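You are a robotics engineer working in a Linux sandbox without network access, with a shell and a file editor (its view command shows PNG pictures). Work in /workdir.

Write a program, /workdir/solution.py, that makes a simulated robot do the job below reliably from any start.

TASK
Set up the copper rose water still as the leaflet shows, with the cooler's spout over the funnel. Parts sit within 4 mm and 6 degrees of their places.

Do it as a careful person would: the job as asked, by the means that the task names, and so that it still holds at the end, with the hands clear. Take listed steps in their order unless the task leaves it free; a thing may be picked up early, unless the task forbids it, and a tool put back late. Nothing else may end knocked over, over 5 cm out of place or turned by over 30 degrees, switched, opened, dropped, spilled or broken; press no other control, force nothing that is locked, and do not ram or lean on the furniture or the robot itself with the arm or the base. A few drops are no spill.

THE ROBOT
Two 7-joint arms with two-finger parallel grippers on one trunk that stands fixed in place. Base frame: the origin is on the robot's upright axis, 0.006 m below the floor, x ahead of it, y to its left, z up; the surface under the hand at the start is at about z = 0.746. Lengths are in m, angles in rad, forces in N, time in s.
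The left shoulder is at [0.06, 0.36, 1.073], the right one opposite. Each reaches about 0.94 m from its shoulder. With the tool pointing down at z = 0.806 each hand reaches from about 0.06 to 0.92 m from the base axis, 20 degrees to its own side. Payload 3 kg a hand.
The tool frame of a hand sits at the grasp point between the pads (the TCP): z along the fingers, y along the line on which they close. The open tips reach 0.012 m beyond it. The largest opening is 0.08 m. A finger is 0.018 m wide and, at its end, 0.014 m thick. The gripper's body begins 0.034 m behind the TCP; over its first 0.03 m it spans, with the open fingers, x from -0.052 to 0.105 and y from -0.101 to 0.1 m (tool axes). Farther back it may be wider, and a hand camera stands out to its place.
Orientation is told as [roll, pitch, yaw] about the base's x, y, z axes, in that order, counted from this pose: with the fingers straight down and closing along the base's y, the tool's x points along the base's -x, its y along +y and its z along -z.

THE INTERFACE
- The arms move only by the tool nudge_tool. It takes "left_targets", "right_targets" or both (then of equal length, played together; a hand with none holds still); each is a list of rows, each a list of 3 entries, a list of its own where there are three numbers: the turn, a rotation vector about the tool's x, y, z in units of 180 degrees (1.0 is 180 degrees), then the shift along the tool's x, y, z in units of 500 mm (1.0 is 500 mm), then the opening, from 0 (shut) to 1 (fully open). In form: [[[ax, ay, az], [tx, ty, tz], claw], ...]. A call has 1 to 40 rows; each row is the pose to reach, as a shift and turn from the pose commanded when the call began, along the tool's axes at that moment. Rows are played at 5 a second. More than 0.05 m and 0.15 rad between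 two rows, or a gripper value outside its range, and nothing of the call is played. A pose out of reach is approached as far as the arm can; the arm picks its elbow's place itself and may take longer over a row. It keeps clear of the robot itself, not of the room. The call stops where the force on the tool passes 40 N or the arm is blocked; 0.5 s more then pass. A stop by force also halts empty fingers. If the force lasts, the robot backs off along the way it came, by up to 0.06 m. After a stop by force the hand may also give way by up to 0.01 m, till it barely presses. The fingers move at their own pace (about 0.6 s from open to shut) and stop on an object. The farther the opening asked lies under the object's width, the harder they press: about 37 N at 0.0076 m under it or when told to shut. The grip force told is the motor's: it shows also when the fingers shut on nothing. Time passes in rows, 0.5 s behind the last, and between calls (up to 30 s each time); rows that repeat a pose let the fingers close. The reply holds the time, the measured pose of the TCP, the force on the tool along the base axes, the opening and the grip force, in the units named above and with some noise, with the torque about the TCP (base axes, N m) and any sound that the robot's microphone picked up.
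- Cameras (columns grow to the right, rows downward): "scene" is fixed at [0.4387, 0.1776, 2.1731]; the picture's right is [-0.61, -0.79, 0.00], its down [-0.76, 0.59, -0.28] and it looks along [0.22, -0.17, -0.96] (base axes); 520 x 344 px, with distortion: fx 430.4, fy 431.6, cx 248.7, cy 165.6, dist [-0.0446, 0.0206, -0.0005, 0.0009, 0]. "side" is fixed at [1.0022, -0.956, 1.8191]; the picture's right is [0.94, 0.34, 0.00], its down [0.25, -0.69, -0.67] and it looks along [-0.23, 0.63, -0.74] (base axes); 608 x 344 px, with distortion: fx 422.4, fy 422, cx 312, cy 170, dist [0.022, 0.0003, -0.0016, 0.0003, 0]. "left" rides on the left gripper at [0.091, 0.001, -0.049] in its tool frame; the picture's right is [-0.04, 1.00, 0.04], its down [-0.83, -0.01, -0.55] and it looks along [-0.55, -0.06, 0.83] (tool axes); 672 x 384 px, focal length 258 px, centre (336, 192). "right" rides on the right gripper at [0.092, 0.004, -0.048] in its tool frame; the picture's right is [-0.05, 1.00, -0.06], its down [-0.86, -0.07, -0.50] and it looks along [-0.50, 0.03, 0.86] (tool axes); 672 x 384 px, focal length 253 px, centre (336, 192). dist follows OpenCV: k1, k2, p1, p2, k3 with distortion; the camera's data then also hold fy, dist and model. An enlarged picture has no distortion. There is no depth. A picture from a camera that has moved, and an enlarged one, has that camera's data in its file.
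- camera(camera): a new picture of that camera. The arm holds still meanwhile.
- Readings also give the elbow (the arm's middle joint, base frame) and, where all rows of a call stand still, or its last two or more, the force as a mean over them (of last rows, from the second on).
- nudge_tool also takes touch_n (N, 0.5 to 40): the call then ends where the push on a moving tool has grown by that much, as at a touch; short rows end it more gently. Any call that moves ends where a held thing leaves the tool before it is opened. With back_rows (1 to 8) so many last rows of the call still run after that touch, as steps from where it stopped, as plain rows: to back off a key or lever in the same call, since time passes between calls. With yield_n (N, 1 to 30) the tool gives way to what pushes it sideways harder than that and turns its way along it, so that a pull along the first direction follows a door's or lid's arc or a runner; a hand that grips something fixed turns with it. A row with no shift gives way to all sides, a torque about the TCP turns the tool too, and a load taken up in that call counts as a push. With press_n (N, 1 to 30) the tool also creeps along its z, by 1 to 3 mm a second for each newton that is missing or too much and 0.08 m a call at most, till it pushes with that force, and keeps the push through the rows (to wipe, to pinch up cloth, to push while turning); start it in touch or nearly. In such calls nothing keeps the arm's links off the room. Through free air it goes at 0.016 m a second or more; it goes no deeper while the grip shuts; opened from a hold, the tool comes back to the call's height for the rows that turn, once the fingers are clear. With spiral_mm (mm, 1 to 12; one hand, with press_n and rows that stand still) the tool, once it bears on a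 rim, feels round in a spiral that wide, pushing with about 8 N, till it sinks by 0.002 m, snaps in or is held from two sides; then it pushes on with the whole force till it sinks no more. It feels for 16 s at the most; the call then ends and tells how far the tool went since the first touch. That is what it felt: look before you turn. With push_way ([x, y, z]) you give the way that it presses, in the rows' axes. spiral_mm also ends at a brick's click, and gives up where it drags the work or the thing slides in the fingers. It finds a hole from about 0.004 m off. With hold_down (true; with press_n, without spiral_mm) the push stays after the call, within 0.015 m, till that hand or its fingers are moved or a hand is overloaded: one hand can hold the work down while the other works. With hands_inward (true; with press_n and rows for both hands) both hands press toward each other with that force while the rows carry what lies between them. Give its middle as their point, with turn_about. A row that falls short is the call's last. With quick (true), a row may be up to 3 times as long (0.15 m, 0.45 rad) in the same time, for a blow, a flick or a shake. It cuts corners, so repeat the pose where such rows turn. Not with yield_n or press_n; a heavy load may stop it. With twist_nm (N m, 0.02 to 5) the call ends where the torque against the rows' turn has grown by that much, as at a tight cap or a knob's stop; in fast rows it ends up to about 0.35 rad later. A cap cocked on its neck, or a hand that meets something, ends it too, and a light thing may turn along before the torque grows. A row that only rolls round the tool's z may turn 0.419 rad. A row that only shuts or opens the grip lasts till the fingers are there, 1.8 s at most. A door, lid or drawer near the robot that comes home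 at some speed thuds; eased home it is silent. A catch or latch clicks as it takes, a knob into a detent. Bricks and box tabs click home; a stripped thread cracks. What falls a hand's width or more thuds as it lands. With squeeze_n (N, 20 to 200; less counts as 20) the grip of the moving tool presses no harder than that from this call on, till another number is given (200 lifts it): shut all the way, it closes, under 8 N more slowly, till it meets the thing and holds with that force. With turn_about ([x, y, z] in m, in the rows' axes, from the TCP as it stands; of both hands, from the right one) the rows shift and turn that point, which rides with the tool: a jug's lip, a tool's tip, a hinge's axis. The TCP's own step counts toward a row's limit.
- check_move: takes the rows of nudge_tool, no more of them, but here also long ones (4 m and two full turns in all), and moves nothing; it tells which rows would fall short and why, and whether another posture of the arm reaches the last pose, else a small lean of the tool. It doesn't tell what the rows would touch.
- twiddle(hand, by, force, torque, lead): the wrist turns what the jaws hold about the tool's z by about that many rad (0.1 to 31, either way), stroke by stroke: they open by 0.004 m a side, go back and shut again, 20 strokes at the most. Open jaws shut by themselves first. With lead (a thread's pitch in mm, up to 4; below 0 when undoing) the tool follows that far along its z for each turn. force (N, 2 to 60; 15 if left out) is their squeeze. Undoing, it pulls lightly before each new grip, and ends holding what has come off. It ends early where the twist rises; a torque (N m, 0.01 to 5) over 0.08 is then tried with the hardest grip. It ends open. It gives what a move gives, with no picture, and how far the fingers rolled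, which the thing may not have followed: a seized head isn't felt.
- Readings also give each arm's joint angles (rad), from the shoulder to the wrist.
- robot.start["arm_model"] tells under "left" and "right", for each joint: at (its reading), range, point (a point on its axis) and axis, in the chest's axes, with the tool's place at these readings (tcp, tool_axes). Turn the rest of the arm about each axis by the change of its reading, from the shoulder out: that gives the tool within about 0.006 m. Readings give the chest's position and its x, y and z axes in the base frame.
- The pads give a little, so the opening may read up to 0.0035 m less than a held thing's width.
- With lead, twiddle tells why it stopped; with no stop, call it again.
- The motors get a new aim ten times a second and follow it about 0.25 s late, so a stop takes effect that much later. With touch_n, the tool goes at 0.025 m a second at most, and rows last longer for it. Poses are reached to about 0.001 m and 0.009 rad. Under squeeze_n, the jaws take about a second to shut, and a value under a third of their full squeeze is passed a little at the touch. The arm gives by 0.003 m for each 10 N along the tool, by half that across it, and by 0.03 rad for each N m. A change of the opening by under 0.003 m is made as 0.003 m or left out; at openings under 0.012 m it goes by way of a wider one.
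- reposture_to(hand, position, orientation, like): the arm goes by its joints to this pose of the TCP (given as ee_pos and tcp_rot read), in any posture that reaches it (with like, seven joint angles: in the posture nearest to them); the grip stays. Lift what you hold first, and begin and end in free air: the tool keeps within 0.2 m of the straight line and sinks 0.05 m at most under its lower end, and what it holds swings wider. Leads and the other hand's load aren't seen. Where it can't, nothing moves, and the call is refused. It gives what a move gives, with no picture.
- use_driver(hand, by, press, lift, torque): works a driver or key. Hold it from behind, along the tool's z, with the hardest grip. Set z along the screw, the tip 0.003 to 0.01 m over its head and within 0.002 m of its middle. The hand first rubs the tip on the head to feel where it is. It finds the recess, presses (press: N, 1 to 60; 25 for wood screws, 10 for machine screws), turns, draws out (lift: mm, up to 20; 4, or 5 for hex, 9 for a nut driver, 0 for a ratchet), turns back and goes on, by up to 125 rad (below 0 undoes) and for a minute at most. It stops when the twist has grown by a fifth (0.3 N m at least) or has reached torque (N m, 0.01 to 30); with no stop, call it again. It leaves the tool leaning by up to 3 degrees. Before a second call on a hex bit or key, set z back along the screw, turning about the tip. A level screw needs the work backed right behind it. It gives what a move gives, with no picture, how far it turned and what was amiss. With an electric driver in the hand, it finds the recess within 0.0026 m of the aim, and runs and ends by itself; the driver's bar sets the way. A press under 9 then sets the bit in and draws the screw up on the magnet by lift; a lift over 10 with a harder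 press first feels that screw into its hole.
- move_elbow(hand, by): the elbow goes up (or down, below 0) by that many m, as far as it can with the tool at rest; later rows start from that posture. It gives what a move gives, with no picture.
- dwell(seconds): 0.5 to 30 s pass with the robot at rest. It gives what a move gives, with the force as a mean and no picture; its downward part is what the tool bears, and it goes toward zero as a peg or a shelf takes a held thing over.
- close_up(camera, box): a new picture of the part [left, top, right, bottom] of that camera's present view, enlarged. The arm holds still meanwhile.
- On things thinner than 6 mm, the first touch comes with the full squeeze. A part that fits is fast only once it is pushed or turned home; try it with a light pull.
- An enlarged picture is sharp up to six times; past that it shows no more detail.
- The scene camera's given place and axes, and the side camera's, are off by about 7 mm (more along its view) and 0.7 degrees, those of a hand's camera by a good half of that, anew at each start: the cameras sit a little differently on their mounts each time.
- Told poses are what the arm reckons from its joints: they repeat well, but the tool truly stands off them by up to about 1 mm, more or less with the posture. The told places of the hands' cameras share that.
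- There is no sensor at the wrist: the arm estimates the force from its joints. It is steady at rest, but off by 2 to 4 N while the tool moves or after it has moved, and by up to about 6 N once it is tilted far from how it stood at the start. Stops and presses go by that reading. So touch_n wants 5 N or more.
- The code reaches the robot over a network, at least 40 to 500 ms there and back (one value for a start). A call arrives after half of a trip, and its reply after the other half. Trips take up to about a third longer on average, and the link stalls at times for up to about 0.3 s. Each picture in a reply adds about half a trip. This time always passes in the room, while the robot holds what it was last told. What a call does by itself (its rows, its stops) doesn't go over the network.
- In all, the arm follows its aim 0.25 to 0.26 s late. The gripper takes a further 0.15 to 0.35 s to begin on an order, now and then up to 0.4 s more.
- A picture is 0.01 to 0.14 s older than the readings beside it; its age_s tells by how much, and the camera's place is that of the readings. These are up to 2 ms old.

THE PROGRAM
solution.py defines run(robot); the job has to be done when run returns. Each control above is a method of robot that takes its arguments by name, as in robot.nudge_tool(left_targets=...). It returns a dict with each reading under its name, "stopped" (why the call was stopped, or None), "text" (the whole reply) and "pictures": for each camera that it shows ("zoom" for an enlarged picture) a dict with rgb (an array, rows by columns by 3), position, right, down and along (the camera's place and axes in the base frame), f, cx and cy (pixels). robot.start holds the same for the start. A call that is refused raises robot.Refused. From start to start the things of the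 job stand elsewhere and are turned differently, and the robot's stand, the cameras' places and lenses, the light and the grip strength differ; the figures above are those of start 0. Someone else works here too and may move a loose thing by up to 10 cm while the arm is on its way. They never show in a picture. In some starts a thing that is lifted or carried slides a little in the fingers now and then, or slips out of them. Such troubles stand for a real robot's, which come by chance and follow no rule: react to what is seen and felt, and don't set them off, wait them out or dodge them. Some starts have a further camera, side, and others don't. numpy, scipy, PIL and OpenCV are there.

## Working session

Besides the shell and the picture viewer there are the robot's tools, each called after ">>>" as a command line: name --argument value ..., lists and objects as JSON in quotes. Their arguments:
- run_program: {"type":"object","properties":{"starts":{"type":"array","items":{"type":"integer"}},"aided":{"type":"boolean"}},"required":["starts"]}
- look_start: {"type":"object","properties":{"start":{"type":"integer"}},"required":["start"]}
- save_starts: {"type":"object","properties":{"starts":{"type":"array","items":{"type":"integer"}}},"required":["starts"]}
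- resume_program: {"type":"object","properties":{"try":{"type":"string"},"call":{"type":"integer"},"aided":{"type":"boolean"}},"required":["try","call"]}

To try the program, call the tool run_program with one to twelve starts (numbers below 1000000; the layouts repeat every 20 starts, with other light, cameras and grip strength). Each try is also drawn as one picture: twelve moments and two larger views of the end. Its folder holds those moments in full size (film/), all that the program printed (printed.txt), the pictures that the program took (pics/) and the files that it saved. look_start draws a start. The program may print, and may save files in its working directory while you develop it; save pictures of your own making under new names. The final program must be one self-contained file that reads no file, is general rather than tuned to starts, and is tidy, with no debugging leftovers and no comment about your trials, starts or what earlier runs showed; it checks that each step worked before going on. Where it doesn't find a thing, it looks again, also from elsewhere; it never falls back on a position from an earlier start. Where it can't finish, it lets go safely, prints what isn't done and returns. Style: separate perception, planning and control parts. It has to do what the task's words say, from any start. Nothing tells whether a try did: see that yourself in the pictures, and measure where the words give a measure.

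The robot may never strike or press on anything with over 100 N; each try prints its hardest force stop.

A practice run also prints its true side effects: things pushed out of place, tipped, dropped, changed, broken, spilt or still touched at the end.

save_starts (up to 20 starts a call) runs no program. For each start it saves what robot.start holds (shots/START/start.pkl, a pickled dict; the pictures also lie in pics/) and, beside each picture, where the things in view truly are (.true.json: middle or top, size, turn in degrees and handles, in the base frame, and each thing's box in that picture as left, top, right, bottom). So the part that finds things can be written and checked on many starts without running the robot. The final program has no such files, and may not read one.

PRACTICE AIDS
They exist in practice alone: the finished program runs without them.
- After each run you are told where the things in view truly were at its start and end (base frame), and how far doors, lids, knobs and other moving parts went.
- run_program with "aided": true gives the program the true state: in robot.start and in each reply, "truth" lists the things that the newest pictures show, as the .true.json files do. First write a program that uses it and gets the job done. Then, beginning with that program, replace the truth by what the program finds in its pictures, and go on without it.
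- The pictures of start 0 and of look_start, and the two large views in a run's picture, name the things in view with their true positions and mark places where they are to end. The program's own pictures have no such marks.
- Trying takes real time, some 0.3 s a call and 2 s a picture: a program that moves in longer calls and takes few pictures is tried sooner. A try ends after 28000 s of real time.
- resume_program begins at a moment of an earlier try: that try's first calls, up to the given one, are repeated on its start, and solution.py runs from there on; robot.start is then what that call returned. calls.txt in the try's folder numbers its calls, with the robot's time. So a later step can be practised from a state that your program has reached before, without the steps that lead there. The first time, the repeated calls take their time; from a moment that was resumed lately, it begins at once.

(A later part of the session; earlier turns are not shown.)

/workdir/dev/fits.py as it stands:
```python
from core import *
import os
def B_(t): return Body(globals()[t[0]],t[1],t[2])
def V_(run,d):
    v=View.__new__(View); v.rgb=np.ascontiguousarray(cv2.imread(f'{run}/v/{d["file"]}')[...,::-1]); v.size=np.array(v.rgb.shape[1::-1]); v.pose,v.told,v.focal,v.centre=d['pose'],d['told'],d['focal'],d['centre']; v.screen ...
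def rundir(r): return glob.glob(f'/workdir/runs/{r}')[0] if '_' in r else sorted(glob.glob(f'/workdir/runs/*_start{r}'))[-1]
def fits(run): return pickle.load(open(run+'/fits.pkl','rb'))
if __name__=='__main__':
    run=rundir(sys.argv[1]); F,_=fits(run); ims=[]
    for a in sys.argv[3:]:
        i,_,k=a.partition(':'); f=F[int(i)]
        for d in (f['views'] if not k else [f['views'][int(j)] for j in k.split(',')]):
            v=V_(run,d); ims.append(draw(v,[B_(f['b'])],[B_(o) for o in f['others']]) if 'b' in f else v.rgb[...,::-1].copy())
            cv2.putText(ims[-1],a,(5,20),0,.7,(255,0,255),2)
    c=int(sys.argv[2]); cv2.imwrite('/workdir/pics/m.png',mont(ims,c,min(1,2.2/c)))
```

```bash
cd /workdir && cat src/60_plan.py
```

```text
# ======================================================================================
# Planning: grips and ways
# ======================================================================================


def openings(hold, scale):
    """The jaws' opening to come to the part, on it, and to let it go."""
    width = hold.width * MM * scale
    if hold.from_inside:
        width -= 2 * FINGERTIP_THICKNESS
        return width - hold.gape * MM, width, width - hold.play * MM
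    return min(width + hold.gape * MM, FULL_OPENING), width, width + hold.play * MM


def raised(poses, height):
    poses = poses.copy()
    poses[..., 2, 3] += height
    return poses


def vantage(point, tool, distance):
    """The tool pose, turned as the given one, whose camera sees the point past the fingers."""
    pose = tool.copy()
    pose[:3, 3] = point - tool[:3, :3] @ (CAMERA + distance * unit(np.array([-0.4, 0, 1])))
    return pose


def likenesses(shape):
    """Turns about the shape's axis after which it looks the same."""
    return np.array([frame(yaw=yaw) for yaw in np.arange(0, 6.28, shape.period or 10 * DEG)])


@dataclass(frozen=True)
class Transfer:
    """One hand takes a step's part to a spot or, with no spot, to its place."""
    step: Step
    spot: np.ndarray = None
    cost: float = np.inf
    side: str = None
    hold: Hold = None
    grip: np.ndarray = None     # the tool's pose in the part's frame
    release: np.ndarray = None  # the tool's pose where it lets go
    sliding: tuple = ()  # the things that slide along over the table, if nothing is lifted


def cheapest(transfers):
    return min(transfers, key=lambda transfer: transfer.cost)


class Planner:
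    USUAL_COST = 4.0
    ROOM = 0.02
    EASY_REACH = 0.927
    LONGEST_SLIDE = 0.041

    def __init__(self, scene, linkages):
        self.scene, self.linkages = scene, linkages

    def gaps(self, side, poses, width, obstacles, load=None):
        """For each obstacle and tool pose, how far the arm and its load stay clear."""
        balls = hand_balls(width)
        if load is not None:
            balls = np.vstack([balls, np.insert(load.filling, 3, 4 * MM, axis=1)])
        forearm, radii = self.linkages[side].forearm_balls(poses)
        centres = np.einsum("nij,kj->nki", poses[:, :3, :3], balls[:, :3]) + poses[:, None, :3, 3]
        centres, radii = np.hstack([centres, forearm]), np.hstack([balls[:, 3], radii])
        other_arm = [Body(PARKED_ARM, frame(parking(other))) for other in SIDES if other != side]
        gaps = []
        for body in (*obstacles, *other_arm):
            gap = norm(centres - body.middle) - norm(body.corners[0] - body.middle)
            near = gap - radii < 2 * self.ROOM
            if near.any():
                gap[near] = body.distance(centres[near])
            gaps.append((gap - radii).min(1))
        return np.array(gaps)

    def costs(self, side, poses, width, obstacles, rise):
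        """How awkward it is to come straight down to each tool pose; inf if impossible."""
        linkage = self.linkages[side]
        reach = np.minimum(linkage.spare_reach(poses), linkage.spare_reach(raised(poses, rise)))
        turn, lean = linkage.spare_turn(poses), angle_between(poses[:, :3, 2], -UP)
        camera_low = poses[:, 2, 0] < 0
        costs = (ramp(reach, 0.03, 0) ** 2 + 0.5 * ramp(turn, 0.3, 0) + 0.1 * (1 + poses[:, 0, 0])
                 + (lean / (30 * DEG)) ** 2 * np.where(camera_low, 1.0, 0.5))
        too_steep = (lean > np.where(camera_low, 56, 80) * DEG) | (abs(poses[:, 2, 1]) > 0.3)
        costs[(reach < 0) | (turn < 0) | too_steep] = np.inf
        for height in (0, 0.03):
            possible = np.isfinite(costs)
            gaps = self.gaps(side, raised(poses[possible], height), width, obstacles)
            costs[possible] += np.where(gaps > 0, 1.5 * ramp(gaps, self.ROOM, 0) ** 2, np.inf).sum(0)
        return costs

    def _grips(self, hold, pose, pitches):
        """Tool poses in the frame of a part at the pose, for each pitch (rows) and place (columns).

        A thin part that lies is gripped with the very tips, which stay off the table.
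        """
        pitch = np.array(pitches)[:, None]
        corner = (abs(np.cos(pitch)) + abs(np.sin(pitch))) * 9 * MM
        back = np.sign(pitch) * (corner - 4 * MM) * (hold.width < 15 and tilt_of(pose) > 65 * DEG)
        x, y, yaw = np.transpose(hold.places * np.array([MM * self.scene.scale] * 2 + [DEG]))
        values = np.broadcast_arrays(x + back * np.cos(yaw), y + back * np.sin(yaw),
                                     hold.lowest * MM * self.scene.scale + corner, 0, pitch, yaw)
        grips = tool_poses(np.stack(values, -1).reshape(-1, 6)) @ frame(-PAD_MIDDLE * UP)
        return grips.reshape(len(pitch), -1, 4, 4)

    def _grip_costs(self, side, step, hold, grips, pose, placing=False):
        """The cost of each grip on the part when it is at the pose."""
        wide, _, released = openings(hold, self.scene.scale)
        pose = raised(pose, placing * step.fall * MM)
        obstacles = [*self.scene.without(step.name), Body(step.shape, pose, self.scene.scale)]
        costs = self.costs(side, pose @ grips.reshape(-1, 4, 4), released if placing else wide,
                           obstacles, step.depth * MM + 0.01 if placing else 0.05)
        return costs.reshape(grips.shape[:-2])

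    @staticmethod
    def _blindness(step, grips):
        """A cost for grips with which an end of the part is out of the camera's view."""
        ahead = inverse(grips)[..., 0, :] @ np.insert(step.shape.filling[:10], 3, 1, axis=1).T
        return 2 * ramp(ahead.max(-1), 0.065, 0.095)

    def _best_move(self, step, start, spot=None):
        """The best transfer of the part from a pose to a spot, else to its place."""
        end = self.scene.goal(step) if spot is None else spot
        steepest = 54 + 6 * round(tilt_of(start) / (6 * DEG))
        moves = [Transfer(step, spot)]
        for hold, side in itertools.product(step.holds, SIDES):
            grips = self._grips(hold, start, np.arange(-steepest, steepest + 1, 6) * DEG)
            taking = self._grip_costs(side, step, hold, grips, start) + self._blindness(step, grips)
            if not step.shape.period:
                taking[taking > taking.min(1, keepdims=True)] = np.inf
            grips, taking = grips[np.isfinite(taking)], taking[np.isfinite(taking)]
            if len(grips):
                releases = likenesses(step.shape) @ grips[:, None]
                costs = taking[:, None] + self._grip_costs(side, step, hold, releases, end, spot is None)
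                i, j = np.unravel_index(costs.argmin(), costs.shape)
                moves.append(Transfer(step, spot, costs[i, j] + hold.cost, side, hold, grips[i],
                                      end @ releases[i, j]))
        return cheapest(moves)

    def _by_way_of(self, step, start, stops):
        """The best transfer to the part's place, or to one of the stops (spot, cost from there on)."""
        moves = [self._best_move(step, start)]
        for spot, onward in stops:
            if onward < moves[0].cost:
                move = self._best_move(step, start, spot)
                moves.append(replace(move, cost=move.cost + onward))
        return cheapest(moves)

    def _standing_stops(self, step):
        if np.isinf(step.standing_cost):
            return []
        pitch = min(tilt_of(self.scene.bodies[step.name].pose), 60 * DEG)
        return [(spot, step.standing_cost + self._best_move(step, spot).cost)
                for spot in self.free_spots(step, pitch=pitch)]

    def _move_or_regrip(self, step):
        """The transfer to the part's place, or else to where it can be gripped anew."""
        start = self.scene.bodies[step.name].pose
        plan = self._best_move(step, start)
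        if plan.cost < step.standing_cost + self.USUAL_COST:
            return plan
        if np.isinf(self._best_move(step, start, start).cost):
            return plan
        standing = self._standing_stops(step)
        plan = self._by_way_of(step, start, standing)
        if np.isinf(plan.cost) and tilt_of(start) > 45 * DEG and len(step.shape.lies):
            lying = [(spot, self._by_way_of(step, spot, standing).cost) for spot in self._lying_spots(step)]
            plan = self._by_way_of(step, start, lying)
        return plan

    def _cost_among(self, step, bodies):
        """What the step would cost if the things stood as given."""
        return Planner(replace(self.scene, bodies=bodies), self.linkages)._move_or_regrip(step).cost

    def _clearing_moves(self, step):
        """Transfers that take a neighbour out of the way."""
        bodies = self.scene.bodies
        for other in STEPS:
            if (other.name in bodies and other.name not in (step.name, *self.scene.installed, *RACKED)
                    and norm(bodies[other.name].origin - bodies[step.name].origin) < 0.2):
                onward = self._cost_among(step, {n: b for n, b in bodies.items() if n != other.name})
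                for spot in self.free_spots(other, away_from=step.name) if np.isfinite(onward) else ():
                    move = self._best_move(other, bodies[other.name].pose, spot)
                    yield replace(move, cost=move.cost + onward + other.standing_cost)

    def _slides(self, names):
        """Small motions over the table that keep the first named body clear of all the rest."""
        body = self.scene.bodies[names[0]]
        ends = body.outer(np.linspace(body.shape.low, body.shape.high, 5)[1:4] * [1, 0, 0])
        points = body.outer(grid(*np.linspace(body.shape.low, body.shape.high, 9).T))
        obstacles = self.scene.without("table", *names)
        for shift, yaw in itertools.product(spread_over(0.04, 0.01), np.arange(-24, 25, 6) * DEG):
            motion = frame(body.middle + shift, yaw) @ frame(-body.middle)
            length = norm(carry(motion, ends) - ends).max()
            if length < self.LONGEST_SLIDE and all(
                    other.distance(carry(motion, points)).min() > 0.012 for other in obstacles):
                yield motion, length

    def _rack_moves(self, step):
        """Slides of the pipe with its rack, after which the hand can lean the other way."""
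        names, pipe = ("pipe rack", "pipe"), self.scene.bodies["pipe"]
        nearest = {}
        for motion, _ in sorted(self._slides(names), key=lambda slide: -carry(slide[0], pipe.middle)[0]):
            nearest[round(yaw_of(motion), 3)] = motion
        for motion in nearest.values():
            onward = self._cost_among(step, {**self.scene.bodies, **self.scene.moved(names, motion)})
            move = self._best_move(step, pipe.pose, motion @ pipe.pose)
            yield replace(move, cost=move.cost + onward + self.USUAL_COST, sliding=names)

    def transfer(self, step):
        """The next move toward getting the step done."""
        plan = self._move_or_regrip(step)
        if np.isinf(plan.cost):
            step = replace(step, holds=[replace(hold, gape=7, play=min(hold.play, 6)) for hold in step.holds])
            plan = self._move_or_regrip(step)
        if np.isinf(plan.cost):
            racked = step.name == "pipe" and self.scene.bodies["pipe"].upright
            plan = cheapest([plan, *self._clearing_moves(step), *(self._rack_moves(step) if racked else ())])
        return plan

    def board_move(self):
        """A slide of the board that brings its far seats within reach; None if there's no need."""
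        shoulders = np.array([[linkage.shoulder] for linkage in self.linkages.values()])
        steps = [step for step in STEPS if step.name in self.scene.bodies]
        starts, seats = (np.array([scene.bodies[step.name].outer((step.holds[0].lowest + 10) * MM * UP)
                                   for step in steps]) for scene in (self.scene, self.scene.finished()))
        able = (norm(starts - shoulders) < self.EASY_REACH) | [step.name not in RACKED for step in steps]
        able |= ~able.any(0)

        def farthest(motion):
            return np.where(able, norm(carry(motion, seats) - shoulders), np.inf).min(0).max()

        if farthest(np.eye(4)) < self.EASY_REACH:
            return None
        pose = self.scene.bodies["board"].pose
        slides = sorted(self._slides(["board"]), key=lambda slide: farthest(slide[0]) + 0.3 * slide[1])
        moves = (self._best_move(BOARD_STEP, pose, motion @ pose) for motion, _ in slides[:10])
        return next((replace(move, sliding=("board",)) for move in moves if np.isfinite(move.cost)), None)

    def free_spots(self, step, tilt=0.0, pitch=0.0, away_from=None):
        """Poses of the part on bare table, at that tilt, with room for a grip at that pitch."""
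        table, part = self.scene.bodies["table"], self.scene.standing(step.shape).tipped(tilt)
        others = self.scene.without("table", step.name)
        places = table.outer(grid(np.arange(0.06 if tilt else 0.05, 0.34, 0.02),
                                  np.arange(-0.52, 0.53, 0.02), [0])) * (1 - UP)
        if away_from:
            places = places[norm((places - self.scene.bodies[away_from].origin)[:, :2]) > 0.22]
        spots = np.array([displaced(copy.pose, place - part.middle * (1 - UP))
                          for copy in turned_copies(part, 45 * DEG) for place in places])
        points = np.einsum("nij,kj->nki", spots[:, :3, :3], part.scale * step.shape.filling[:30])
        room = np.min([body.distance(points + spots[:, None, :3, 3]).min(1) for body in others], 0)
        spots, room = spots[room > 0.015], room[room > 0.015]
        hold = step.holds[0]
        tools = spots[:, None] @ self._grips(hold, part.pose, [pitch])[0, ::3]
        costs = np.array([self.costs(side, tools.reshape(-1, 4, 4), openings(hold, part.scale)[0], others,
                                     0.05).reshape(tools.shape[:2]).min(1) for side in SIDES])
        costs += 2 * ramp(room, 0.06, 0)
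        chosen = []
        for cost in (costs.mean(0), costs.mean(0), *costs, *costs):
            for spot in chosen:
                alike = angle_between(spots[:, :3, 0], spot[:3, 0]) < 60 * DEG
                cost[alike & (norm(spots[:, :3, 3] - spot[:3, 3]) < 0.1)] = np.inf
            if np.isfinite(cost).any():
                chosen.append(spots[cost.argmin()])
        return chosen

    def _lying_spots(self, step):
        """Where to lay a part down anew; the pipe may lie with its socket at the table's edge."""
        tilt = step.shape.lies[0]
        if step.shape.period:
            tilt = np.copysign(tilt, self.scene.bodies[step.name].pose[2, 1])
        spots = self.free_spots(step, tilt, abs(tilt) - 50 * DEG)
        if step.name == "pipe":
            table, others = self.scene.bodies["table"], self.scene.without("table", "pipe")
            pipe = self.scene.standing(PIPE).tipped(tilt)
            pipe = pipe.turned((yaw_of(table.pose) - np.sign(tilt) * np.pi / 2) * UP)
            for along in np.arange(-0.45, 0.5, 0.05):
                pipe = pipe.shifted((table.outer([0.047, along, 0]) - pipe.middle) * (1 - UP))
                if all(other.distance(pipe.filling).min() > 0.015 for other in others):
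                    spots.append(pipe.pose)
        return spots

    def turn_to_place(self, transfer, load, goal):
        """The turn of the held part, of those that look alike, that is best to place it with."""
        turns = likenesses(transfer.step.shape)
        grips = turns @ inverse(load.pose)
        costs = self._grip_costs(transfer.side, transfer.step, transfer.hold, grips, goal, True)
        if np.isinf(costs.min()):
            raise Setback(f"the {transfer.step.name} can't be placed as it is held")
        return turns[np.argmin(costs + angle_between((goal @ grips)[:, :3, 1], transfer.release[:3, 1]))]

    def lift(self, part):
        """How far a part must rise to be well clear of what it stands in or by."""
        heights = np.arange(0, 0.1, 5 * MM)
        points = part.filling + heights[:, None, None] * UP
        room = np.min([body.distance(points).min(1) for body in self.scene.without()], 0)
        return heights[room < 4 * MM].max(initial=0) + 0.03

    def free_pose(self, side, pose, width, load=None):
        """The nearest tool pose, higher or closer in, at which the hand has room all round."""
        shifts = grid(-np.arange(0, 0.13, 0.03), [0], np.arange(0, 0.25, 0.015))
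        poses = self.linkages[side].within_reach(
            np.array([displaced(pose, shift) for shift in sorted(shifts, key=norm)]))
        room = self.gaps(side, poses, width, self.scene.without(), load).min(0)
        return poses[np.minimum(room, 0.7 * self.ROOM).argmax()]

    def way(self, side, start, goal, width, load=None):
        """Tool poses that lead from start to goal through free air; a load is carried low."""
        linkage, obstacles = self.linkages[side], self.scene.without()
        ends = self.gaps(side, np.array([start, goal]), width, obstacles, load)

        def lack(poses):
            """How much room each pose lacks; near the way's ends less will do."""
            need = np.min([gap[:, None] + 0.25 * norm(poses[:, :3, 3] - end[:3, 3]) - 8 * MM
                           for gap, end in zip(ends.T, (start, goal))], 0)
            gaps = self.gaps(side, poses, width, obstacles, load)
            return np.max(np.minimum(need, self.ROOM) - gaps, 0, initial=0)

        ways = []
        for bend in (0, -0.05, 0.05, -0.1, 0.1, -0.17, -0.25) if load else (0, -0.08, -0.16, -0.24):
            poses = self._way_over(linkage, start, goal, bend, lack, low=load is not None)
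            cost = self._risk(poses, load) if load else norm(np.diff(poses[:, :3, 3], axis=0)).sum()
            ways.append((lack(poses).max(), cost, poses))
        shortfall, _, poses = min(ways, key=lambda way: (max(way[0], 3 * MM), way[1]))
        if shortfall > self.ROOM / 2:
            raise Setback(f"the {side} hand has no free way")
        return poses

    @staticmethod
    def _way_over(linkage, start, goal, bend, lack, low):
        """The way that bends outward by so much and climbs wherever room is lacking."""
        first, last = linkage.values(start), linkage.values(goal)
        count = 2 + int(max((norm((last - first)[:2]) + abs(bend)) / 0.025, norm((last - first)[3:]) / 0.11))
        values = np.linspace(first, last, count)
        values[:, 0] = np.maximum(values[:, 0] + bend * np.sin(np.linspace(0, np.pi, count)),
                                  np.minimum(values[:, 0], 0.5))
        values[1:-1, 2] = (min if low else max)(first[2], last[2])
        tight = np.ones(count, bool)
        while tight.any() and values[:, 2].max() < 1.3:
            tight[tight] = lack(linkage.within_reach(tool_poses(values[tight]))) > 0
            values[tight, 2] += 0.015
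        apart = np.maximum(abs(np.arange(count) - np.arange(count)[:, None]) - 1, 0)
        values[:, 2] = np.max(values[:, 2] - apart * (0.05 if low else 0.015), 1)
        return linkage.within_reach(linkage.line(start, *tool_poses(values), goal, step=0.03))

    def _risk(self, poses, load):
        """The way's length, weighted by how far the load could fall and by what it might hit."""
        path = poses[:, :3, :3] @ load.middle + poses[:, :3, 3]
        beneath = path * (1 - UP) + (self.scene.level + 5 * MM) * UP
        room = np.min([body.distance(beneath) for body in self.scene.without("table")], 0)
        from_edge = self.scene.bodies["table"].inner(beneath)[:, 0]
        harm = (path[:, 2] - self.scene.level) * (1 + 3 * ramp(room, 0.08, 0)) + ramp(from_edge, 0.1, 0)
        return harm[1:] @ norm(np.diff(path, axis=0))
```

```bash
cd /workdir && cat src/80_job.py
```

```text
# ======================================================================================
# Control: the job
# ======================================================================================

ROUGH_TABLE_HEIGHT = 0.742
# Tool x, y, pitch and yaw from which the left hand overlooks its half of the table.
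LOOKOUTS = ((0.60, 0.32, 0, 0), (0.74, 0.36, 0.15, -1.57), (0.76, 0.26, 0.35, -3.0),
            (0.68, 0.12, 0, -1.3), (0.62, 0.08, 0, 0), (0.72, 0.12, 0, 1.2))


def lookouts(side, tours_made):
    """Tool poses that overlook one half of the table, from a little elsewhere each time."""
    sign, aside = SIDES[side], (0, 0, 0.07, -0.05)[tours_made % 4]
    return tool_poses([(x, sign * (y + aside) - 0.06, 1.03, 0, pitch, sign * yaw)
                       for x, y, pitch, yaw in LOOKOUTS])


class Assembler:
    TOUCH = 7
    HOVER = 25 * MM
    TRIES = 8

    def __init__(self, robot):
        self.arms = {side: Arm(robot, side) for side in SIDES}
        self.scene = Scene()
        self.planner = Planner(self.scene, {side: arm.linkage for side, arm in self.arms.items()})
        self.tours_made = 0
        self.way_back = None  # the transfer that would return the held part, and its depth there

    # ---- moving about

    def travel(self, arm, pose):
        """Takes the hand through free air to the pose."""
        if not arm.load:
            arm.keep_elbow_up()
        arm.fly(self.planner.way(arm.side, arm.aim, pose, max(arm.width, arm.opening), arm.load))

    def travel_near(self, arm, pose):
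        width = max(arm.width, arm.opening)
        self.travel(arm, self.planner.free_pose(arm.side, pose, width, arm.load))

    @staticmethod
    def parked(arm):
        return norm(arm.pose[:3, 3] - parking(arm.side)) < 0.02

    def park(self, arm):
        if not self.parked(arm):
            self.travel(arm, tool_poses([*parking(arm.side), 0, 0, 0])[0])

    def call_on(self, side):
        """The arm of that side, with the other one out of its way."""
        for arm in self.arms.values():
            if arm.side != side:
                self.park(arm)
        return self.arms[side]

    def tour(self, side):
        """Takes a hand to each of its lookouts in turn."""
        arm = self.call_on(side)
        arm.opening = FULL_OPENING
        for pose in lookouts(side, self.tours_made):
            self.travel_near(arm, pose)
            yield arm

    # ---- getting to know the table

    def get_acquainted(self):
        """Finds the table, the board and the parts, and how the cameras sit on the hands."""
        views, fingertips = {}, {}
        for side, arm in self.arms.items():
            pictures, tools = zip(*[(arm.picture(), arm.pose) for _ in self.tour(side)])
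            fingertips[side] = fingertip_view(pictures), Body(OPEN_FINGERTIPS, tools[0])
            arm.mount = rough_mount(*fingertips[side])
            views[side] = [View(picture, arm.mount, fingers(tool, FULL_OPENING))
                           for picture, tool in zip(pictures, tools)]
        self.tours_made += 1
        all_views = sum(views.values(), [])
        table, _ = find_table(all_views, ROUGH_TABLE_HEIGHT)
        guess = Body(BOARD, frame((table.origin[2] + 0.021) * UP), 0.96)
        guess, _ = Survey(all_views, table).find(guess, slack=5 * MM)
        boards = []
        for side, arm in reversed(self.arms.items()):
            close_views = [arm.look_at(guess.middle, 0.15) for _ in self.tour(side)]
            arm.mount, board, quality = fit_mount(close_views, guess, *fingertips[side], arm.mount)
            if quality < 0.6:
                raise Setback("the board was not found")
            boards.append(board)
            for view in views[side]:
                view.pose = view.told @ arm.mount
        board = replace(boards[0], scale=np.mean([board.scale for board in boards]))
        self.scene.furnish(all_views, table, board)
        self.scene.take_stock(Survey(all_views, self.scene.bodies["table"]))

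    def look_around(self):
        """Looks the table over anew, and searches for the parts that are not where they were."""
        sides = sorted(SIDES, key=lambda side: self.parked(self.arms[side]))
        survey = Survey([arm.look() for side in sides for arm in self.tour(side)], self.scene.bodies["table"])
        self.tours_made += 1
        self.scene.update(survey)
        for step in STEPS:
            if step.name not in self.scene.bodies:
                self.search(step, survey)

    def inspect(self, point):
        """Close views of a place from three sides."""
        arm = self.call_on("left" if point[1] > 0 else "right")
        arm.opening, views = FULL_OPENING, []
        for tool in tool_poses([(0, 0, 0, 0, -0.15, yaw) for yaw in (-1.5, 0, 1.5)]):
            self.travel_near(arm, vantage(point, tool, 0.23))
            views.append(arm.look_at(point, 0.085))
        return views

    def search(self, step, survey):
        """Follows up the leads to a lost part, its seat among them, till it is made out clearly."""
        part, places = self.scene.standing(step.shape), self.scene.leads(step, survey)
        if self.scene.hosts_ready(step):
            seated = part.at(self.scene.goal(step))
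            likely = clarity_of(survey.views, seated, self.scene.near(seated.middle)) > 0.3
            places.insert(0 if likely else 1, seated.middle)
        finds = [(None, SEEN)]
        for place in places:
            finds.append(find_fallen(self.inspect(place), part, place, self.scene.near(place)))
            if not self.scene.has_room_for(finds[-1][0]):
                finds.pop()
            elif finds[-1][1] > 0.62:
                break
        found, _ = max(finds, key=lambda find: find[1])
        if found:
            self.scene.bodies[step.name] = found

    def check_surroundings(self, arm):
        for name in self.scene.gone([arm.look()], 0.25):
            raise Setback(f"the {name} is not where it was")

    def measure(self, name, views, **options):
        if not self.scene.refine(name, views, **options):
            if name not in ("board", *self.scene.installed):
                self.scene.doubted.add(name)
            raise Setback(f"the {name} is not where it was")
        return self.scene.bodies[name]

    def measure_hosts(self, arm, transfer):
        """Looks at each seat of the part from two sides, with the hand turned as it will be there."""
        for joint, mouth in zip(transfer.step.joints, self.scene.mouths(transfer.step)):
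            pose, views = vantage(mouth, transfer.release, 0.15), []
            for aside in (-0.035, 0.035):
                self.travel_near(arm, pose @ frame((0, aside, 0)))
                views.append(arm.look_at(mouth, 0.05))
            self.measure(joint.host, views, pivot=mouth)

    # ---- taking a part

    def grasp(self, arm, transfer, wary):
        name, hold = transfer.step.name, transfer.hold
        wide, width, _ = openings(hold, self.scene.scale)
        arm.opening, part = wide, self.scene.bodies[name]
        self.travel_near(arm, vantage(part.middle, part.pose @ transfer.grip, 0.18))
        part = self.measure(name, [arm.look_at(part.corners)], tilt=0)
        self.travel(arm, raised(part.pose @ transfer.grip, 0.05))
        if wary:
            self.check_surroundings(arm)
        for _ in range(2):
            part = self.measure(name, [arm.look_at(part.corners)], tilt=0)
            target = part.pose @ transfer.grip
            if difference(arm.aim, target)[0] > 0.6 * MM:
                arm.move(target, 5 * MM, touch_n=10)
            if difference(arm.pose, target)[0] > 3 * MM:
                raise Setback(f"the hand met something on its way down to the {name}")
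        arm.set_opening(width + 0.01 if hold.from_inside else 0.0)
        if abs(arm.width - width) > 5 * MM:
            arm.set_opening(wide)
            raise Setback(f"the fingers missed the {name}")
        del self.scene.bodies[name]
        arm.load = Body(transfer.step.shape, inverse(arm.pose) @ part.pose, part.scale)

    def measure_load(self, arm, name):
        """Sees how the part sits in the fingers."""
        if arm.empty:
            raise Setback(f"the {name} slipped out of the fingers")
        points = arm.held.filling
        view = arm.look_at([points, points - 0.015 * UP])
        view.screens = fingers(arm.pose, arm.width)
        held, quality = find_in_hand(view, arm.held, arm.pose)
        if quality < SEEN:
            raise Setback(f"the {name} was not made out in the fingers")
        arm.load = held.at(inverse(arm.pose) @ held.pose)

    # ---- placing a part

    def lower(self, arm, name, goal, depth, fall=0):
        """Brings the held part down to the goal, or to the fall over it; tells whether it got there."""
        def tool_at(height):
            return raised(goal @ inverse(arm.load.pose), height)

        self.travel(arm, arm.linkage.within_reach(tool_at(depth + self.HOVER)[None])[0])
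        self.measure_load(arm, name)
        if arm.move(tool_at(depth + 4 * MM), 4 * MM, touch_n=self.TOUCH):
            for push in (self.TOUCH, 2 * self.TOUCH):
                arm.move(tool_at(fall or -7 * MM), 2 * MM, touch_n=push)
                if arm.empty or abs(arm.held.origin[2] - goal[2, 3] - fall) < 3 * MM:
                    return True
        arm.rise(goal[2, 3] + depth + self.HOVER - arm.held.origin[2])
        return False

    def set_down(self, arm, transfer):
        """Takes the held part to its place or spot; returns its pose there."""
        step, in_place = transfer.step, transfer.spot is None
        depth, fall = np.array([step.depth, step.fall]) * MM * self.scene.scale * in_place
        for attempt in range(3):
            if in_place and attempt == 2:
                self.measure_hosts(arm, transfer)
            self.measure_load(arm, step.name)
            goal = self.scene.goal(step) if in_place else transfer.spot
            goal = goal @ self.planner.turn_to_place(transfer, arm.load, goal)
            if self.lower(arm, step.name, goal, depth, fall):
                return goal
        raise Setback(f"the {step.name} does not go into its seat")

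    def open_jaws(self, arm, hold):
        """Opens the jaws, a little higher up if they are hemmed in."""
        gripping, released = arm.opening, openings(hold, self.scene.scale)[2]
        arm.set_opening(released)
        for _ in range(3):
            if not arm.empty:
                arm.set_opening(gripping)
                arm.rise(3 * MM)
                arm.set_opening(released)
        arm.load = None

    def let_go(self, arm, transfer, pose):
        """Leaves the part and sees how it came to rest near the pose."""
        step = transfer.step
        self.open_jaws(arm, transfer.hold)
        shape = step.showing if step.showing and transfer.spot is None else step.shape
        part = self.scene.bodies[step.name] = Body(shape, pose, self.scene.scale)
        views = [arm.look_at(part.corners)]
        arm.rise(0.04)
        self.travel_near(arm, vantage(part.middle, arm.aim, 0.17))
        views.append(arm.look_at(part.corners))
        if transfer.sliding:
            turns = [part.at(part.pose @ frame(yaw=yaw * DEG)) for yaw in range(-14, 15)]
            self.scene.bodies[step.name] = ranked(views, turns, spread_over(8 * MM, 2 * MM), 2 * MM)[0][0]
        self.measure(step.name, views, tilt=0.03)

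    def slide(self, arm, transfer):
        """Draws the held thing over the table to its spot; returns how far it got."""
        start = arm.held.pose
        arm.move(transfer.spot @ inverse(arm.load.pose), 2 * MM, touch_n=15)
        others = set(transfer.sliding) - {transfer.step.name}
        self.scene.bodies.update(self.scene.moved(others, arm.held.pose @ inverse(start)))
        return arm.held.pose

    def carry_out(self, transfer, wary=False):
        """Makes the transfer; if wary, only while everything in view is where it was."""
        arm = self.call_on(transfer.side)
        if transfer.spot is None:
            arm.opening = FULL_OPENING
            self.measure_hosts(arm, transfer)
            if wary:
                self.check_surroundings(arm)
        self.grasp(arm, transfer, wary)
        if transfer.sliding:
            self.let_go(arm, transfer, self.slide(arm, transfer))
            return
        lift = self.planner.lift(arm.held)
        self.way_back = replace(transfer, spot=arm.held.pose), lift - self.HOVER
        arm.rise(lift)
        self.let_go(arm, transfer, self.set_down(arm, transfer))

    # ---- after a setback

    def put_back(self, arm):
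        """Returns the held part to where it came from; tells whether that worked."""
        transfer, depth = self.way_back
        try:
            arrived = self.lower(arm, transfer.step.name, transfer.spot, depth)
        except Setback:
            return False
        if arrived:
            self.let_go(arm, transfer, transfer.spot)
        return arrived

    def put_aside(self, arm):
        """Lowers the held part till it touches bare table, and leaves it there."""
        transfer, _ = self.way_back
        for spot in self.planner.free_spots(transfer.step)[:1]:
            foot = arm.held.middle * (1 - UP) + arm.held.bottom * UP
            self.travel_near(arm, displaced(arm.aim, spot[:3, 3] - foot + 0.05 * UP))
        arm.move(raised(arm.aim, self.scene.level - arm.held.bottom - 0.01), 4 * MM, touch_n=self.TOUCH)
        self.open_jaws(arm, transfer.hold)
        arm.rise(0.1)

    def withdraw(self):
        """Empties the hands and takes them up, out of whatever they were at."""
        for arm in self.arms.values():
            if arm.load and not arm.empty and not self.put_back(arm) and not arm.empty:
                self.put_aside(arm)
            arm.load = None
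            if not self.parked(arm):
                arm.rise(np.clip(self.scene.level + 0.4 - arm.pose[2, 3], 0, 0.06))

    # ---- the whole job

    def advance(self, step, wary):
        """Makes one move toward getting the step done, or notes that it is."""
        if step.name not in self.scene.bodies:
            raise Setback(f"the {step.name} was not found")
        if not self.scene.seated(step):
            transfer = self.planner.transfer(step)
            if np.isinf(transfer.cost):
                self.scene.doubted.add(step.name)
                raise Setback(f"no hand can bring the {step.name} to its place")
            self.carry_out(transfer, wary)
        if self.scene.seated(step):
            self.scene.installed.append(step.name)

    def prepare(self):
        """Gets to know the table, and draws the board nearer if its seats are out of reach."""
        self.get_acquainted()
        if any(step.name not in self.scene.bodies for step in STEPS):
            self.look_around()
        slide = self.planner.board_move()
        if slide:
            self.carry_out(slide)

    def build(self):
        """Puts the parts in place in turn, till all are or one has been tried too often."""
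        tries, unsure = Counter(), False
        while self.scene.undone and tries[self.scene.undone[0].name] < self.TRIES:
            tries[self.scene.undone[0].name] += 1
            try:
                if not self.scene.bodies:
                    self.prepare()
                elif unsure:
                    self.withdraw()
                    self.look_around()
                self.advance(self.scene.undone[0], wary=not unsure)
                unsure = False
            except Setback as setback:
                print(f"Setback: {setback}.")
                unsure = True

    def stand_clear(self):
        self.withdraw()
        for arm in self.arms.values():
            self.park(arm)


def run(robot):
    assembler = Assembler(robot)
    assembler.build()
    try:
        assembler.stand_clear()
    except Setback as setback:
        print(f"The hands are not parked: {setback}.")
    undone = [step.name for step in assembler.scene.undone]
    print(f"Not in place: {', '.join(undone)}." if undone else "The still is set up.")
```

```bash
cd /workdir && cat dev/tail.py tools/st.sh tools/ed.py; ls dev runs
```

```text
# ---------------- debug tail (dev only)
import time, pickle, os, traceback
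np.set_printoptions(precision=1, suppress=True, linewidth=200)
_T0 = time.time(); _LOG = open('log.txt', 'w'); _N = [0]; _TRUTH = {}; _FITS = []; _CUR = ['start']
_SH = {id(v): k for k, v in list(globals().items()) if isinstance(v, Shape)}
def log(*a): print(f'{time.time()-_T0:4.0f}', *a, file=_LOG, flush=True)
def _pb(b): return (_SH[id(b.shape)], b.pose, b.scale)
def _draw(view, b, others):
    im = view.rgb[..., ::-1].copy()
    _, px, _, o = view.trace(b, max(MM, 6 * view.pixel_size(b.middle)), others)
    for p, f in zip(px[view.shows(px)], o[view.shows(px)]): cv2.circle(im, tuple(np.round(p * 16).astype(int)), 13, (0, 255, 0) if f else (255, 255, 0), -1, cv2.LINE_AA, 4)
    return im
def _pv(v):
    if not hasattr(v, 'file'):
        _N[0] += 1; v.file = f'v{_N[0]:03d}.png'; os.makedirs('v', exist_ok=True); cv2.imwrite('v/' + v.file, v.rgb[..., ::-1], [cv2.IMWRITE_PNG_COMPRESSION, 1])
    return dict(file=v.file, pose=v.pose, told=v.told, focal=v.focal, centre=v.centre, screens=[_pb(s) for s in v.screens])
def _rv(a, b): return Rotation.from_matrix(b[:3, :3] @ a[:3, :3].T).as_rotvec() / DEG
def _keep(kind, name, views, a, b, others, **k):
    _FITS.append(dict(kind=kind, step=_CUR[0], name=name, views=[_pv(v) for v in views], a=_pb(a), b=_pb(b), others=[_pb(o) for o in others], **k)); return f'#{len(_FITS)-1}'
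def wrapm(cls, name):
    def deco(f):
        old = getattr(cls, name); setattr(cls, name, lambda s, *a, **k: f(old, s, *a, **k))
    return deco
@wrapm(Scene, 'refine')
def _(old, s, name, views, *a, **k):
    b0 = s.bodies[name]; r = old(s, name, views, *a, **k); _, q, b = _LAST[0]
    log('  fit', _keep('fit', name, views, b0, b, s.around(name), q=q), name, len(views), f'q {q:.2f} d', (b.middle - b0.middle) * 1e3, 'at', b.middle * 1e3, 'tilt', b.pose[:2, 2] / DEG, f'yaw {yaw_of(b.pose)/DEG:.1f}'); return r
def _stock(old, s, survey):
    _FITS.append(dict(kind='stock', views=[_pv(v) for v in survey.views], bodies={n: _pb(b) for n, b in s.bodies.items()}, installed=list(s.installed), scale=s.scale, level=s.level))
    r = old(s, survey); log('stock', f'#{len(_FITS)-1} scale {s.scale:.4f} level {s.level:.4f} missing', [t.name for t in STEPS if t.name not in s.bodies]); return r
wrapm(Scene, 'take_stock')(_stock); wrapm(Scene, 'update')(_stock)
@wrapm(Scene, 'gone')
def _(old, s, views, share):
    r = old(s, views, share)
    for n in r: log('  gone', share, n, _keep('gone', n, views, s.bodies[n], s.bodies[n], s.around(n)))
    return r
@wrapm(Scene, 'leads')
def _(old, s, step, *a):
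    r = old(s, step, *a); log('  leads', step.name, *(p * 1e3 for p in r)); return r
_ff = find_fallen
def find_fallen(views, body, place, others):
    b, q = _ff(views, body, place, others); log('  NOTE fallen', _keep('fallen', '', views, body.shifted(place - body.middle), b, others, q=q), _SH[id(b.shape)], f'q {q:.2f}', b.middle * 1e3, f'tilt {tilt_of(b.pose)/DEG:.0f}'); return b, q
@wrapm(Planner, 'transfer')
def _(old, p, step):
    s = p.scene; _FITS.append(dict(kind='plan', name=step.name, bodies={n: _pb(b) for n, b in s.bodies.items()}, installed=list(s.installed), scale=s.scale, level=s.level)); log(f'plan #{len(_FITS)-1}'); _dump(); return old(p, step)
def _dump(): pickle.dump((_FITS, _TRUTH), open('fits.pkl', 'wb'))
@wrapm(Survey, 'find')
def _(old, s, body, *a, **k):
    r = old(s, body, *a, **k); log('   find', _SH[id(body.shape)], f'{r[1]:.2f}', r[0].middle * 1e3); return r
_fb = fit_body; _LAST = [None]
def fit_body(views, *a, **k):
    r = _fb(views, *a, **k); _LAST[0] = (views, r[1], r[0]); return r
_fh = find_in_hand
def find_in_hand(view, h0, tool, *a, **k):
    h, q = _fh(view, h0, tool, *a, **k); d = (h.origin - h0.origin) * 1e3
    log('  load', _keep('load', _CUR[0], [view], h0, h, [], tool=tool, q=q), f'q {q:.2f}', 'rot', _rv(h0.pose, h.pose), 'foot', d, 'tilt', h.pose[:2, 2] / DEG, f'NOTE {_CUR[0]} slid' if norm(d) > 2.5 else ''); return h, q
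@wrapm(Assembler, 'carry_out')
def _(old, s, t, *a, **k):
    _CUR[0] = t.step.name
    log('==', t.step.name, t.side, f'hold {t.step.holds.index(t.hold) if t.hold in t.step.holds else 9} cost {t.cost:.1f}', 'pitch,yaw', s.arms[t.side].linkage.values(s.scene.bodies[t.step.name].pose @ t.grip)[4:] / DEG, '' if t.spot is None else f'SPOT {t.spot[:3,3]*1e3}', *t.sliding); return old(s, t, *a, **k)
@wrapm(Assembler, 'let_go')
def _(old, s, arm, t, *a, **k):
    step = t.step; g = s.scene.goal(step) if t.spot is None else t.spot; log('  RELEASE off', (arm.held.origin - g[:3, 3]) * 1e3, 'F', arm.force)
    try: return old(s, arm, t, *a, **k)
    finally:
        b = s.scene.bodies.get(step.name)
        if b: log('  RESULT', step.name, 'off', (b.origin - g[:3, 3]) * 1e3, f'tilt {tilt_of(b.pose)/DEG:.1f} yaw {wrap(yaw_of(b.pose)-yaw_of(g), step.shape.period or 1e-6)/DEG:.1f} q {_LAST[0][1]:.2f}')
@wrapm(Setback, '__init__')
def _(old, s, *a): log('SETBACK', *a); old(s, *a)
class _Robot:
    def __init__(s, r): s.r = r; s.start = r.start; s.Refused = r.Refused; s.n = 0
    def __getattr__(s, name):
        def call(**k):
            s.n += 1; rep = getattr(s.r, name)(**k)
            if name == 'nudge_tool':
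                h = 'left' if 'left_targets' in k else 'right'; g = {a: b for a, b in k.items() if 'targets' not in a}
                log(f'     mv c{s.n} t{rep["t"]:.0f} {h[0]} n{len(k[h+"_targets"])}', g or '', np.array(rep[h + '_ee_pos']) * 1e3, np.array(rep[h + '_tcp_rot']) / DEG, 'F', np.array(rep[h + '_force']), f'w {rep[h+"_width"]*1e3:.1f}', 'q', np.array(rep[h + '_joint angles']), ('STOP ' + rep['stopped'][:60]) if rep['stopped'] else '', *[f'{a}={b}' for a, b in rep.items() if 'sound' in a or 'hear' in a or 'micro' in a])
            if name == 'move_elbow': log(f'     elbow c{s.n}', k, 'q', np.array(rep[k['hand'] + '_joint angles']), rep['stopped'] or '')
            if 'left the tool' in (rep.get('stopped') or ''): log('NOTE SLIPOUT', _CUR[0], f'c{s.n}', np.array(rep[h + '_ee_pos']) * 1e3)
            if rep.get('truth'): _TRUTH[s.n] = rep['truth']
            return rep
        return call
log(os.getcwd())
_run = run
def run(robot):
    try: _run(_Robot(robot))
    finally: _dump(); log('end')
#!/bin/bash
# summary of run $1
for d in $(ls -d /workdir/runs/$1_start* | sort -V); do echo "${d##*/}: $(grep -c 'RESULT' $d/log.txt) results, $(grep -c ' stock' $d/log.txt) surveys, $(tail -n1 $d/log.txt | cut -c1-12)"; grep -E 'SETBACK|NOTE' $d/log.txt | cut -c1-120; done
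import glob
def F(n): return glob.glob(f'/workdir/src/{n}_*.py')[0] if str(n).isdigit() else '/workdir/'+n
def sub(n,a,b,count=1):
    s=open(F(n)).read(); assert s.count(a)>=1 and (count==0 or s.count(a)==count),(n,a,s.count(a)); open(F(n),'w').write(s.replace(a,b))
def cut(n,a,b,new):
    """replace from the start of a up to (not including) b"""
    s=open(F(n)).read(); i=s.index(a); j=len(s) if b is None else s.index(b,i); open(F(n),'w').write(s[:i]+new+s[j:])
dev:
Mleft.npy
Mright.npy
__pycache__
base.py
board.py
boards.pkl
cal2.py
cal3.py
calib.py
core.py
crop.py
det.py
dims.py
dims2.py
dims3.py
fits.py
lay.py
lying.py
mem.out
plan.out
plan.py
plan0.out
plan1.out
scene0.pkl
scene1.pkl
scene10.pkl
scene11.pkl
scene12.pkl
scene13.pkl
scene14.pkl
scene15.pkl
scene16.pkl
scene17.pkl
scene18.pkl
scene19.pkl
scene2.pkl
scene3.pkl
scene4.pkl
scene5.pkl
scene6.pkl
scene7.pkl
scene8.pkl
scene9.pkl
survey_run.py
t1.py
t2.py
t3.py
t4.py
t5.py
tail.py
tr.py
why.py
x.py

runs:
002_start0
003_start0
004_start0
005_start0
006_start0
007_start0
007_start1
007_start2
007_start3
007_start4
007_start5
007_start6
007_start7
007_start8
007_start9
008_start10
008_start11
008_start12
008_start13
008_start14
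008_start15
008_start16
008_start17
008_start18
008_start19
009_start0
010_start0
011_start0
012_start0
014_start10
015_start0
015_start1
015_start2
015_start3
016_start0
016_start1
016_start2
016_start3
016_start4
016_start5
017_start0
017_start1
017_start2
017_start3
017_start4
017_start5
018_start1
018_start14
018_start3
018_start4
018_start6
018_start7
```

```bash
cd /workdir && grep -n "== cooler" runs/018_start6/log.txt; awk '/== cooler/{f=1} f{print} /RESULT cooler/{if(f) exit}' runs/018_start6/log.txt | cut -c1-220; cat dev/tr.py; ls runs/018_start6
```

```text
438: 844 == cooler right hold 0 cost 3.5 pitch,yaw [-6.  34.5] 
 844 == cooler right hold 0 cost 3.5 pitch,yaw [-6.  34.5] 
 846      mv c447 t1062 r n14  [ 828.8 -177.4  951.1] [-0.1  2.  -9.1] F [-1.5 -0.5 -0.5] w 80.1 q [ 0.3  1.1 -0.2  0.7  0.2  1.4  0.3] 
 848      mv c448 t1066 r n13  [ 843.8 -132.2  950.9] [-0.1 -5.7 46.4] F [-1.5 -0.2 -0.6] w 80.1 q [ 0.3  1.1 -0.1  0.7  0.1  1.3 -0.6] 
 850      mv c450 t1069 r n9  [801.  -81.6 980.9] [-0.1 -5.7 46.4] F [ 1.7 -0.8 -0.2] w 80.1 q [ 0.4  0.9 -0.1  1.   0.1  1.2 -0.5] 
 850   fit #108 pillar 2 q 0.80 d [-0.5  0.3  0.2] at [ 808.4 -124.9  798.7] tilt [-0.1 -0. ] yaw -143.7
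 853      mv c453 t1074 r n17  [ 799.  -299.6  890.9] [-0.1 -6.  34.7] F [ 0.8  0.1 -0.3] w 80.1 q [ 0.2  0.8 -0.2  1.4  0.2  0.9 -0.7] 
 854   fit #109 cooler 1 q 0.86 d [-0.5 -0.4  0.1] at [ 789.1 -306.6  771.1] tilt [0. 0.] yaw -95.1
 855      mv c455 t1077 r n7  [ 789.8 -289.6  842.1] [-0.1 -6.  34.7] F [-1.1  1.1 -0.3] w 80.1 q [ 0.2  0.8 -0.2  1.5  0.2  0.8 -0.7] 
 857   fit #110 cooler 1 q 0.91 d [-0.3  0.2  0. ] at [ 788.9 -306.4  771.2] tilt [0. 0.] yaw -95.0
 858      mv c458 t1082 r n13 {'touch_n': 10} [ 790.  -289.6  792.7] [ 0.  -5.9 35. ] F [-0.8  1.7  1. ] w 80.1 q [ 0.2  0.9 -0.1  1.5  0.2  0.7 -0.7] 
 859   fit #111 cooler 1 q 0.93 d [-0.1 -0.1 -0.4] at [ 788.8 -306.5  770.8] tilt [0. 0.] yaw -95.1
 861      mv c460 t1084 r n5  [ 790.1 -289.8  792.6] [ 0.  -5.9 35. ] F [-0.5  1.6  1.2] w 60.5 q [ 0.2  0.9 -0.1  1.5  0.2  0.7 -0.7] 
 863      mv c461 t1086 r n9  [ 789.6 -290.   822.1] [ 0.  -5.9 35. ] F [-0.7 -1.6 -2.8] w 60.5 q [ 0.2  0.8 -0.1  1.5  0.2  0.7 -0.7] 
 864   load #112 q 0.96 rot [-0.1  0.1  0.2] foot [ 0.  -0.5 -0.1] tilt [0.1 0.1] 
 868      mv c463 t1091 r n14  [ 807.6 -124.6  941.6] [ 0.1 -5.8 46. ] F [-0.1 -1.  -3.3] w 60.5 q [ 0.4  0.9 -0.1  1.1  0.2  1.1 -0.6] 
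 869   load #113 q 0.94 rot [0.  0.1 0.1] foot [-0.3 -0.1  0.1] tilt [0.3 0.1] 
 872      mv c465 t1094 r n9 {'touch_n': 7} [ 807.9 -124.8  920.8] [ 0.1 -5.8 46. ] F [-0.3 -1.3  0.4] w 60.5 q [ 0.4  0.9 -0.1  1.1  0.2  1.  -0.6] 
 878      mv c466 t1097 r n14 {'touch_n': 7} [ 808.1 -125.   906.8] [ 0.1 -5.8 46.1] F [-0.5  0.2  0.1] w 60.5 q [ 0.4  0.9 -0.1  1.1  0.2  1.  -0.6] STOP stopped in row 12 (right hand): the force on the tool change
 878   RELEASE off [-0.5 -0.4 -0.1] F [-0.5  0.2  0.1]
 881      mv c467 t1098 r n5  [ 808.4 -124.9  907.8] [ 0.1 -5.8 46.1] F [-0.2  0.8  0.6] w 70.3 q [ 0.4  0.9 -0.1  1.1  0.2  1.  -0.6] STOP stopped in row 1 (right hand): the force on the tool passed 
 885      mv c469 t1101 r n10  [ 808.1 -124.9  947.3] [ 0.1 -5.8 46.1] F [-1.3 -1.3 -1.9] w 70.0 q [ 0.4  0.9 -0.1  1.1  0.1  1.1 -0.6] 
 886      mv c470 t1104 r n7  [ 821.  -129.8  996. ] [ 0.1 -5.8 46.1] F [-0.4  1.8  0.1] w 70.0 q [ 0.3  0.9 -0.1  0.9  0.1  1.2 -0.6] 
 887   fit #114 cooler 2 q 0.75 d [-1.2 -1.   0.2] at [ 809.  -142.8  885.3] tilt [-0. -0.] yaw -83.6
 887   RESULT cooler off [-1.2 -1.   0.2] tilt 0.0 yaw 0.1 q 0.75
from fits import *
run=rundir(sys.argv[1]); F,T=fits(run); last=[]
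lo,hi=(int(sys.argv[3]),int(sys.argv[4])) if len(sys.argv)>3 else (0,9999)
for n,t in T.items():
    cur=[(x['name'][-6:],x['centre'],x['tilt']) for x in (t['things'] if isinstance(t,dict) else t) if re.search(sys.argv[2],x['name'])]
    new=[c for c in cur if c not in last]; last=cur
    if new and lo<=n<=hi: print(n,*[f'{a} {np.round(np.array(b)*1e3).astype(int)} t{c}' for a,b,c in new],end=' | ')
print()
calls.txt
film
film.png
fits.pkl
log.txt
pics
printed.txt
solution.py
v
```

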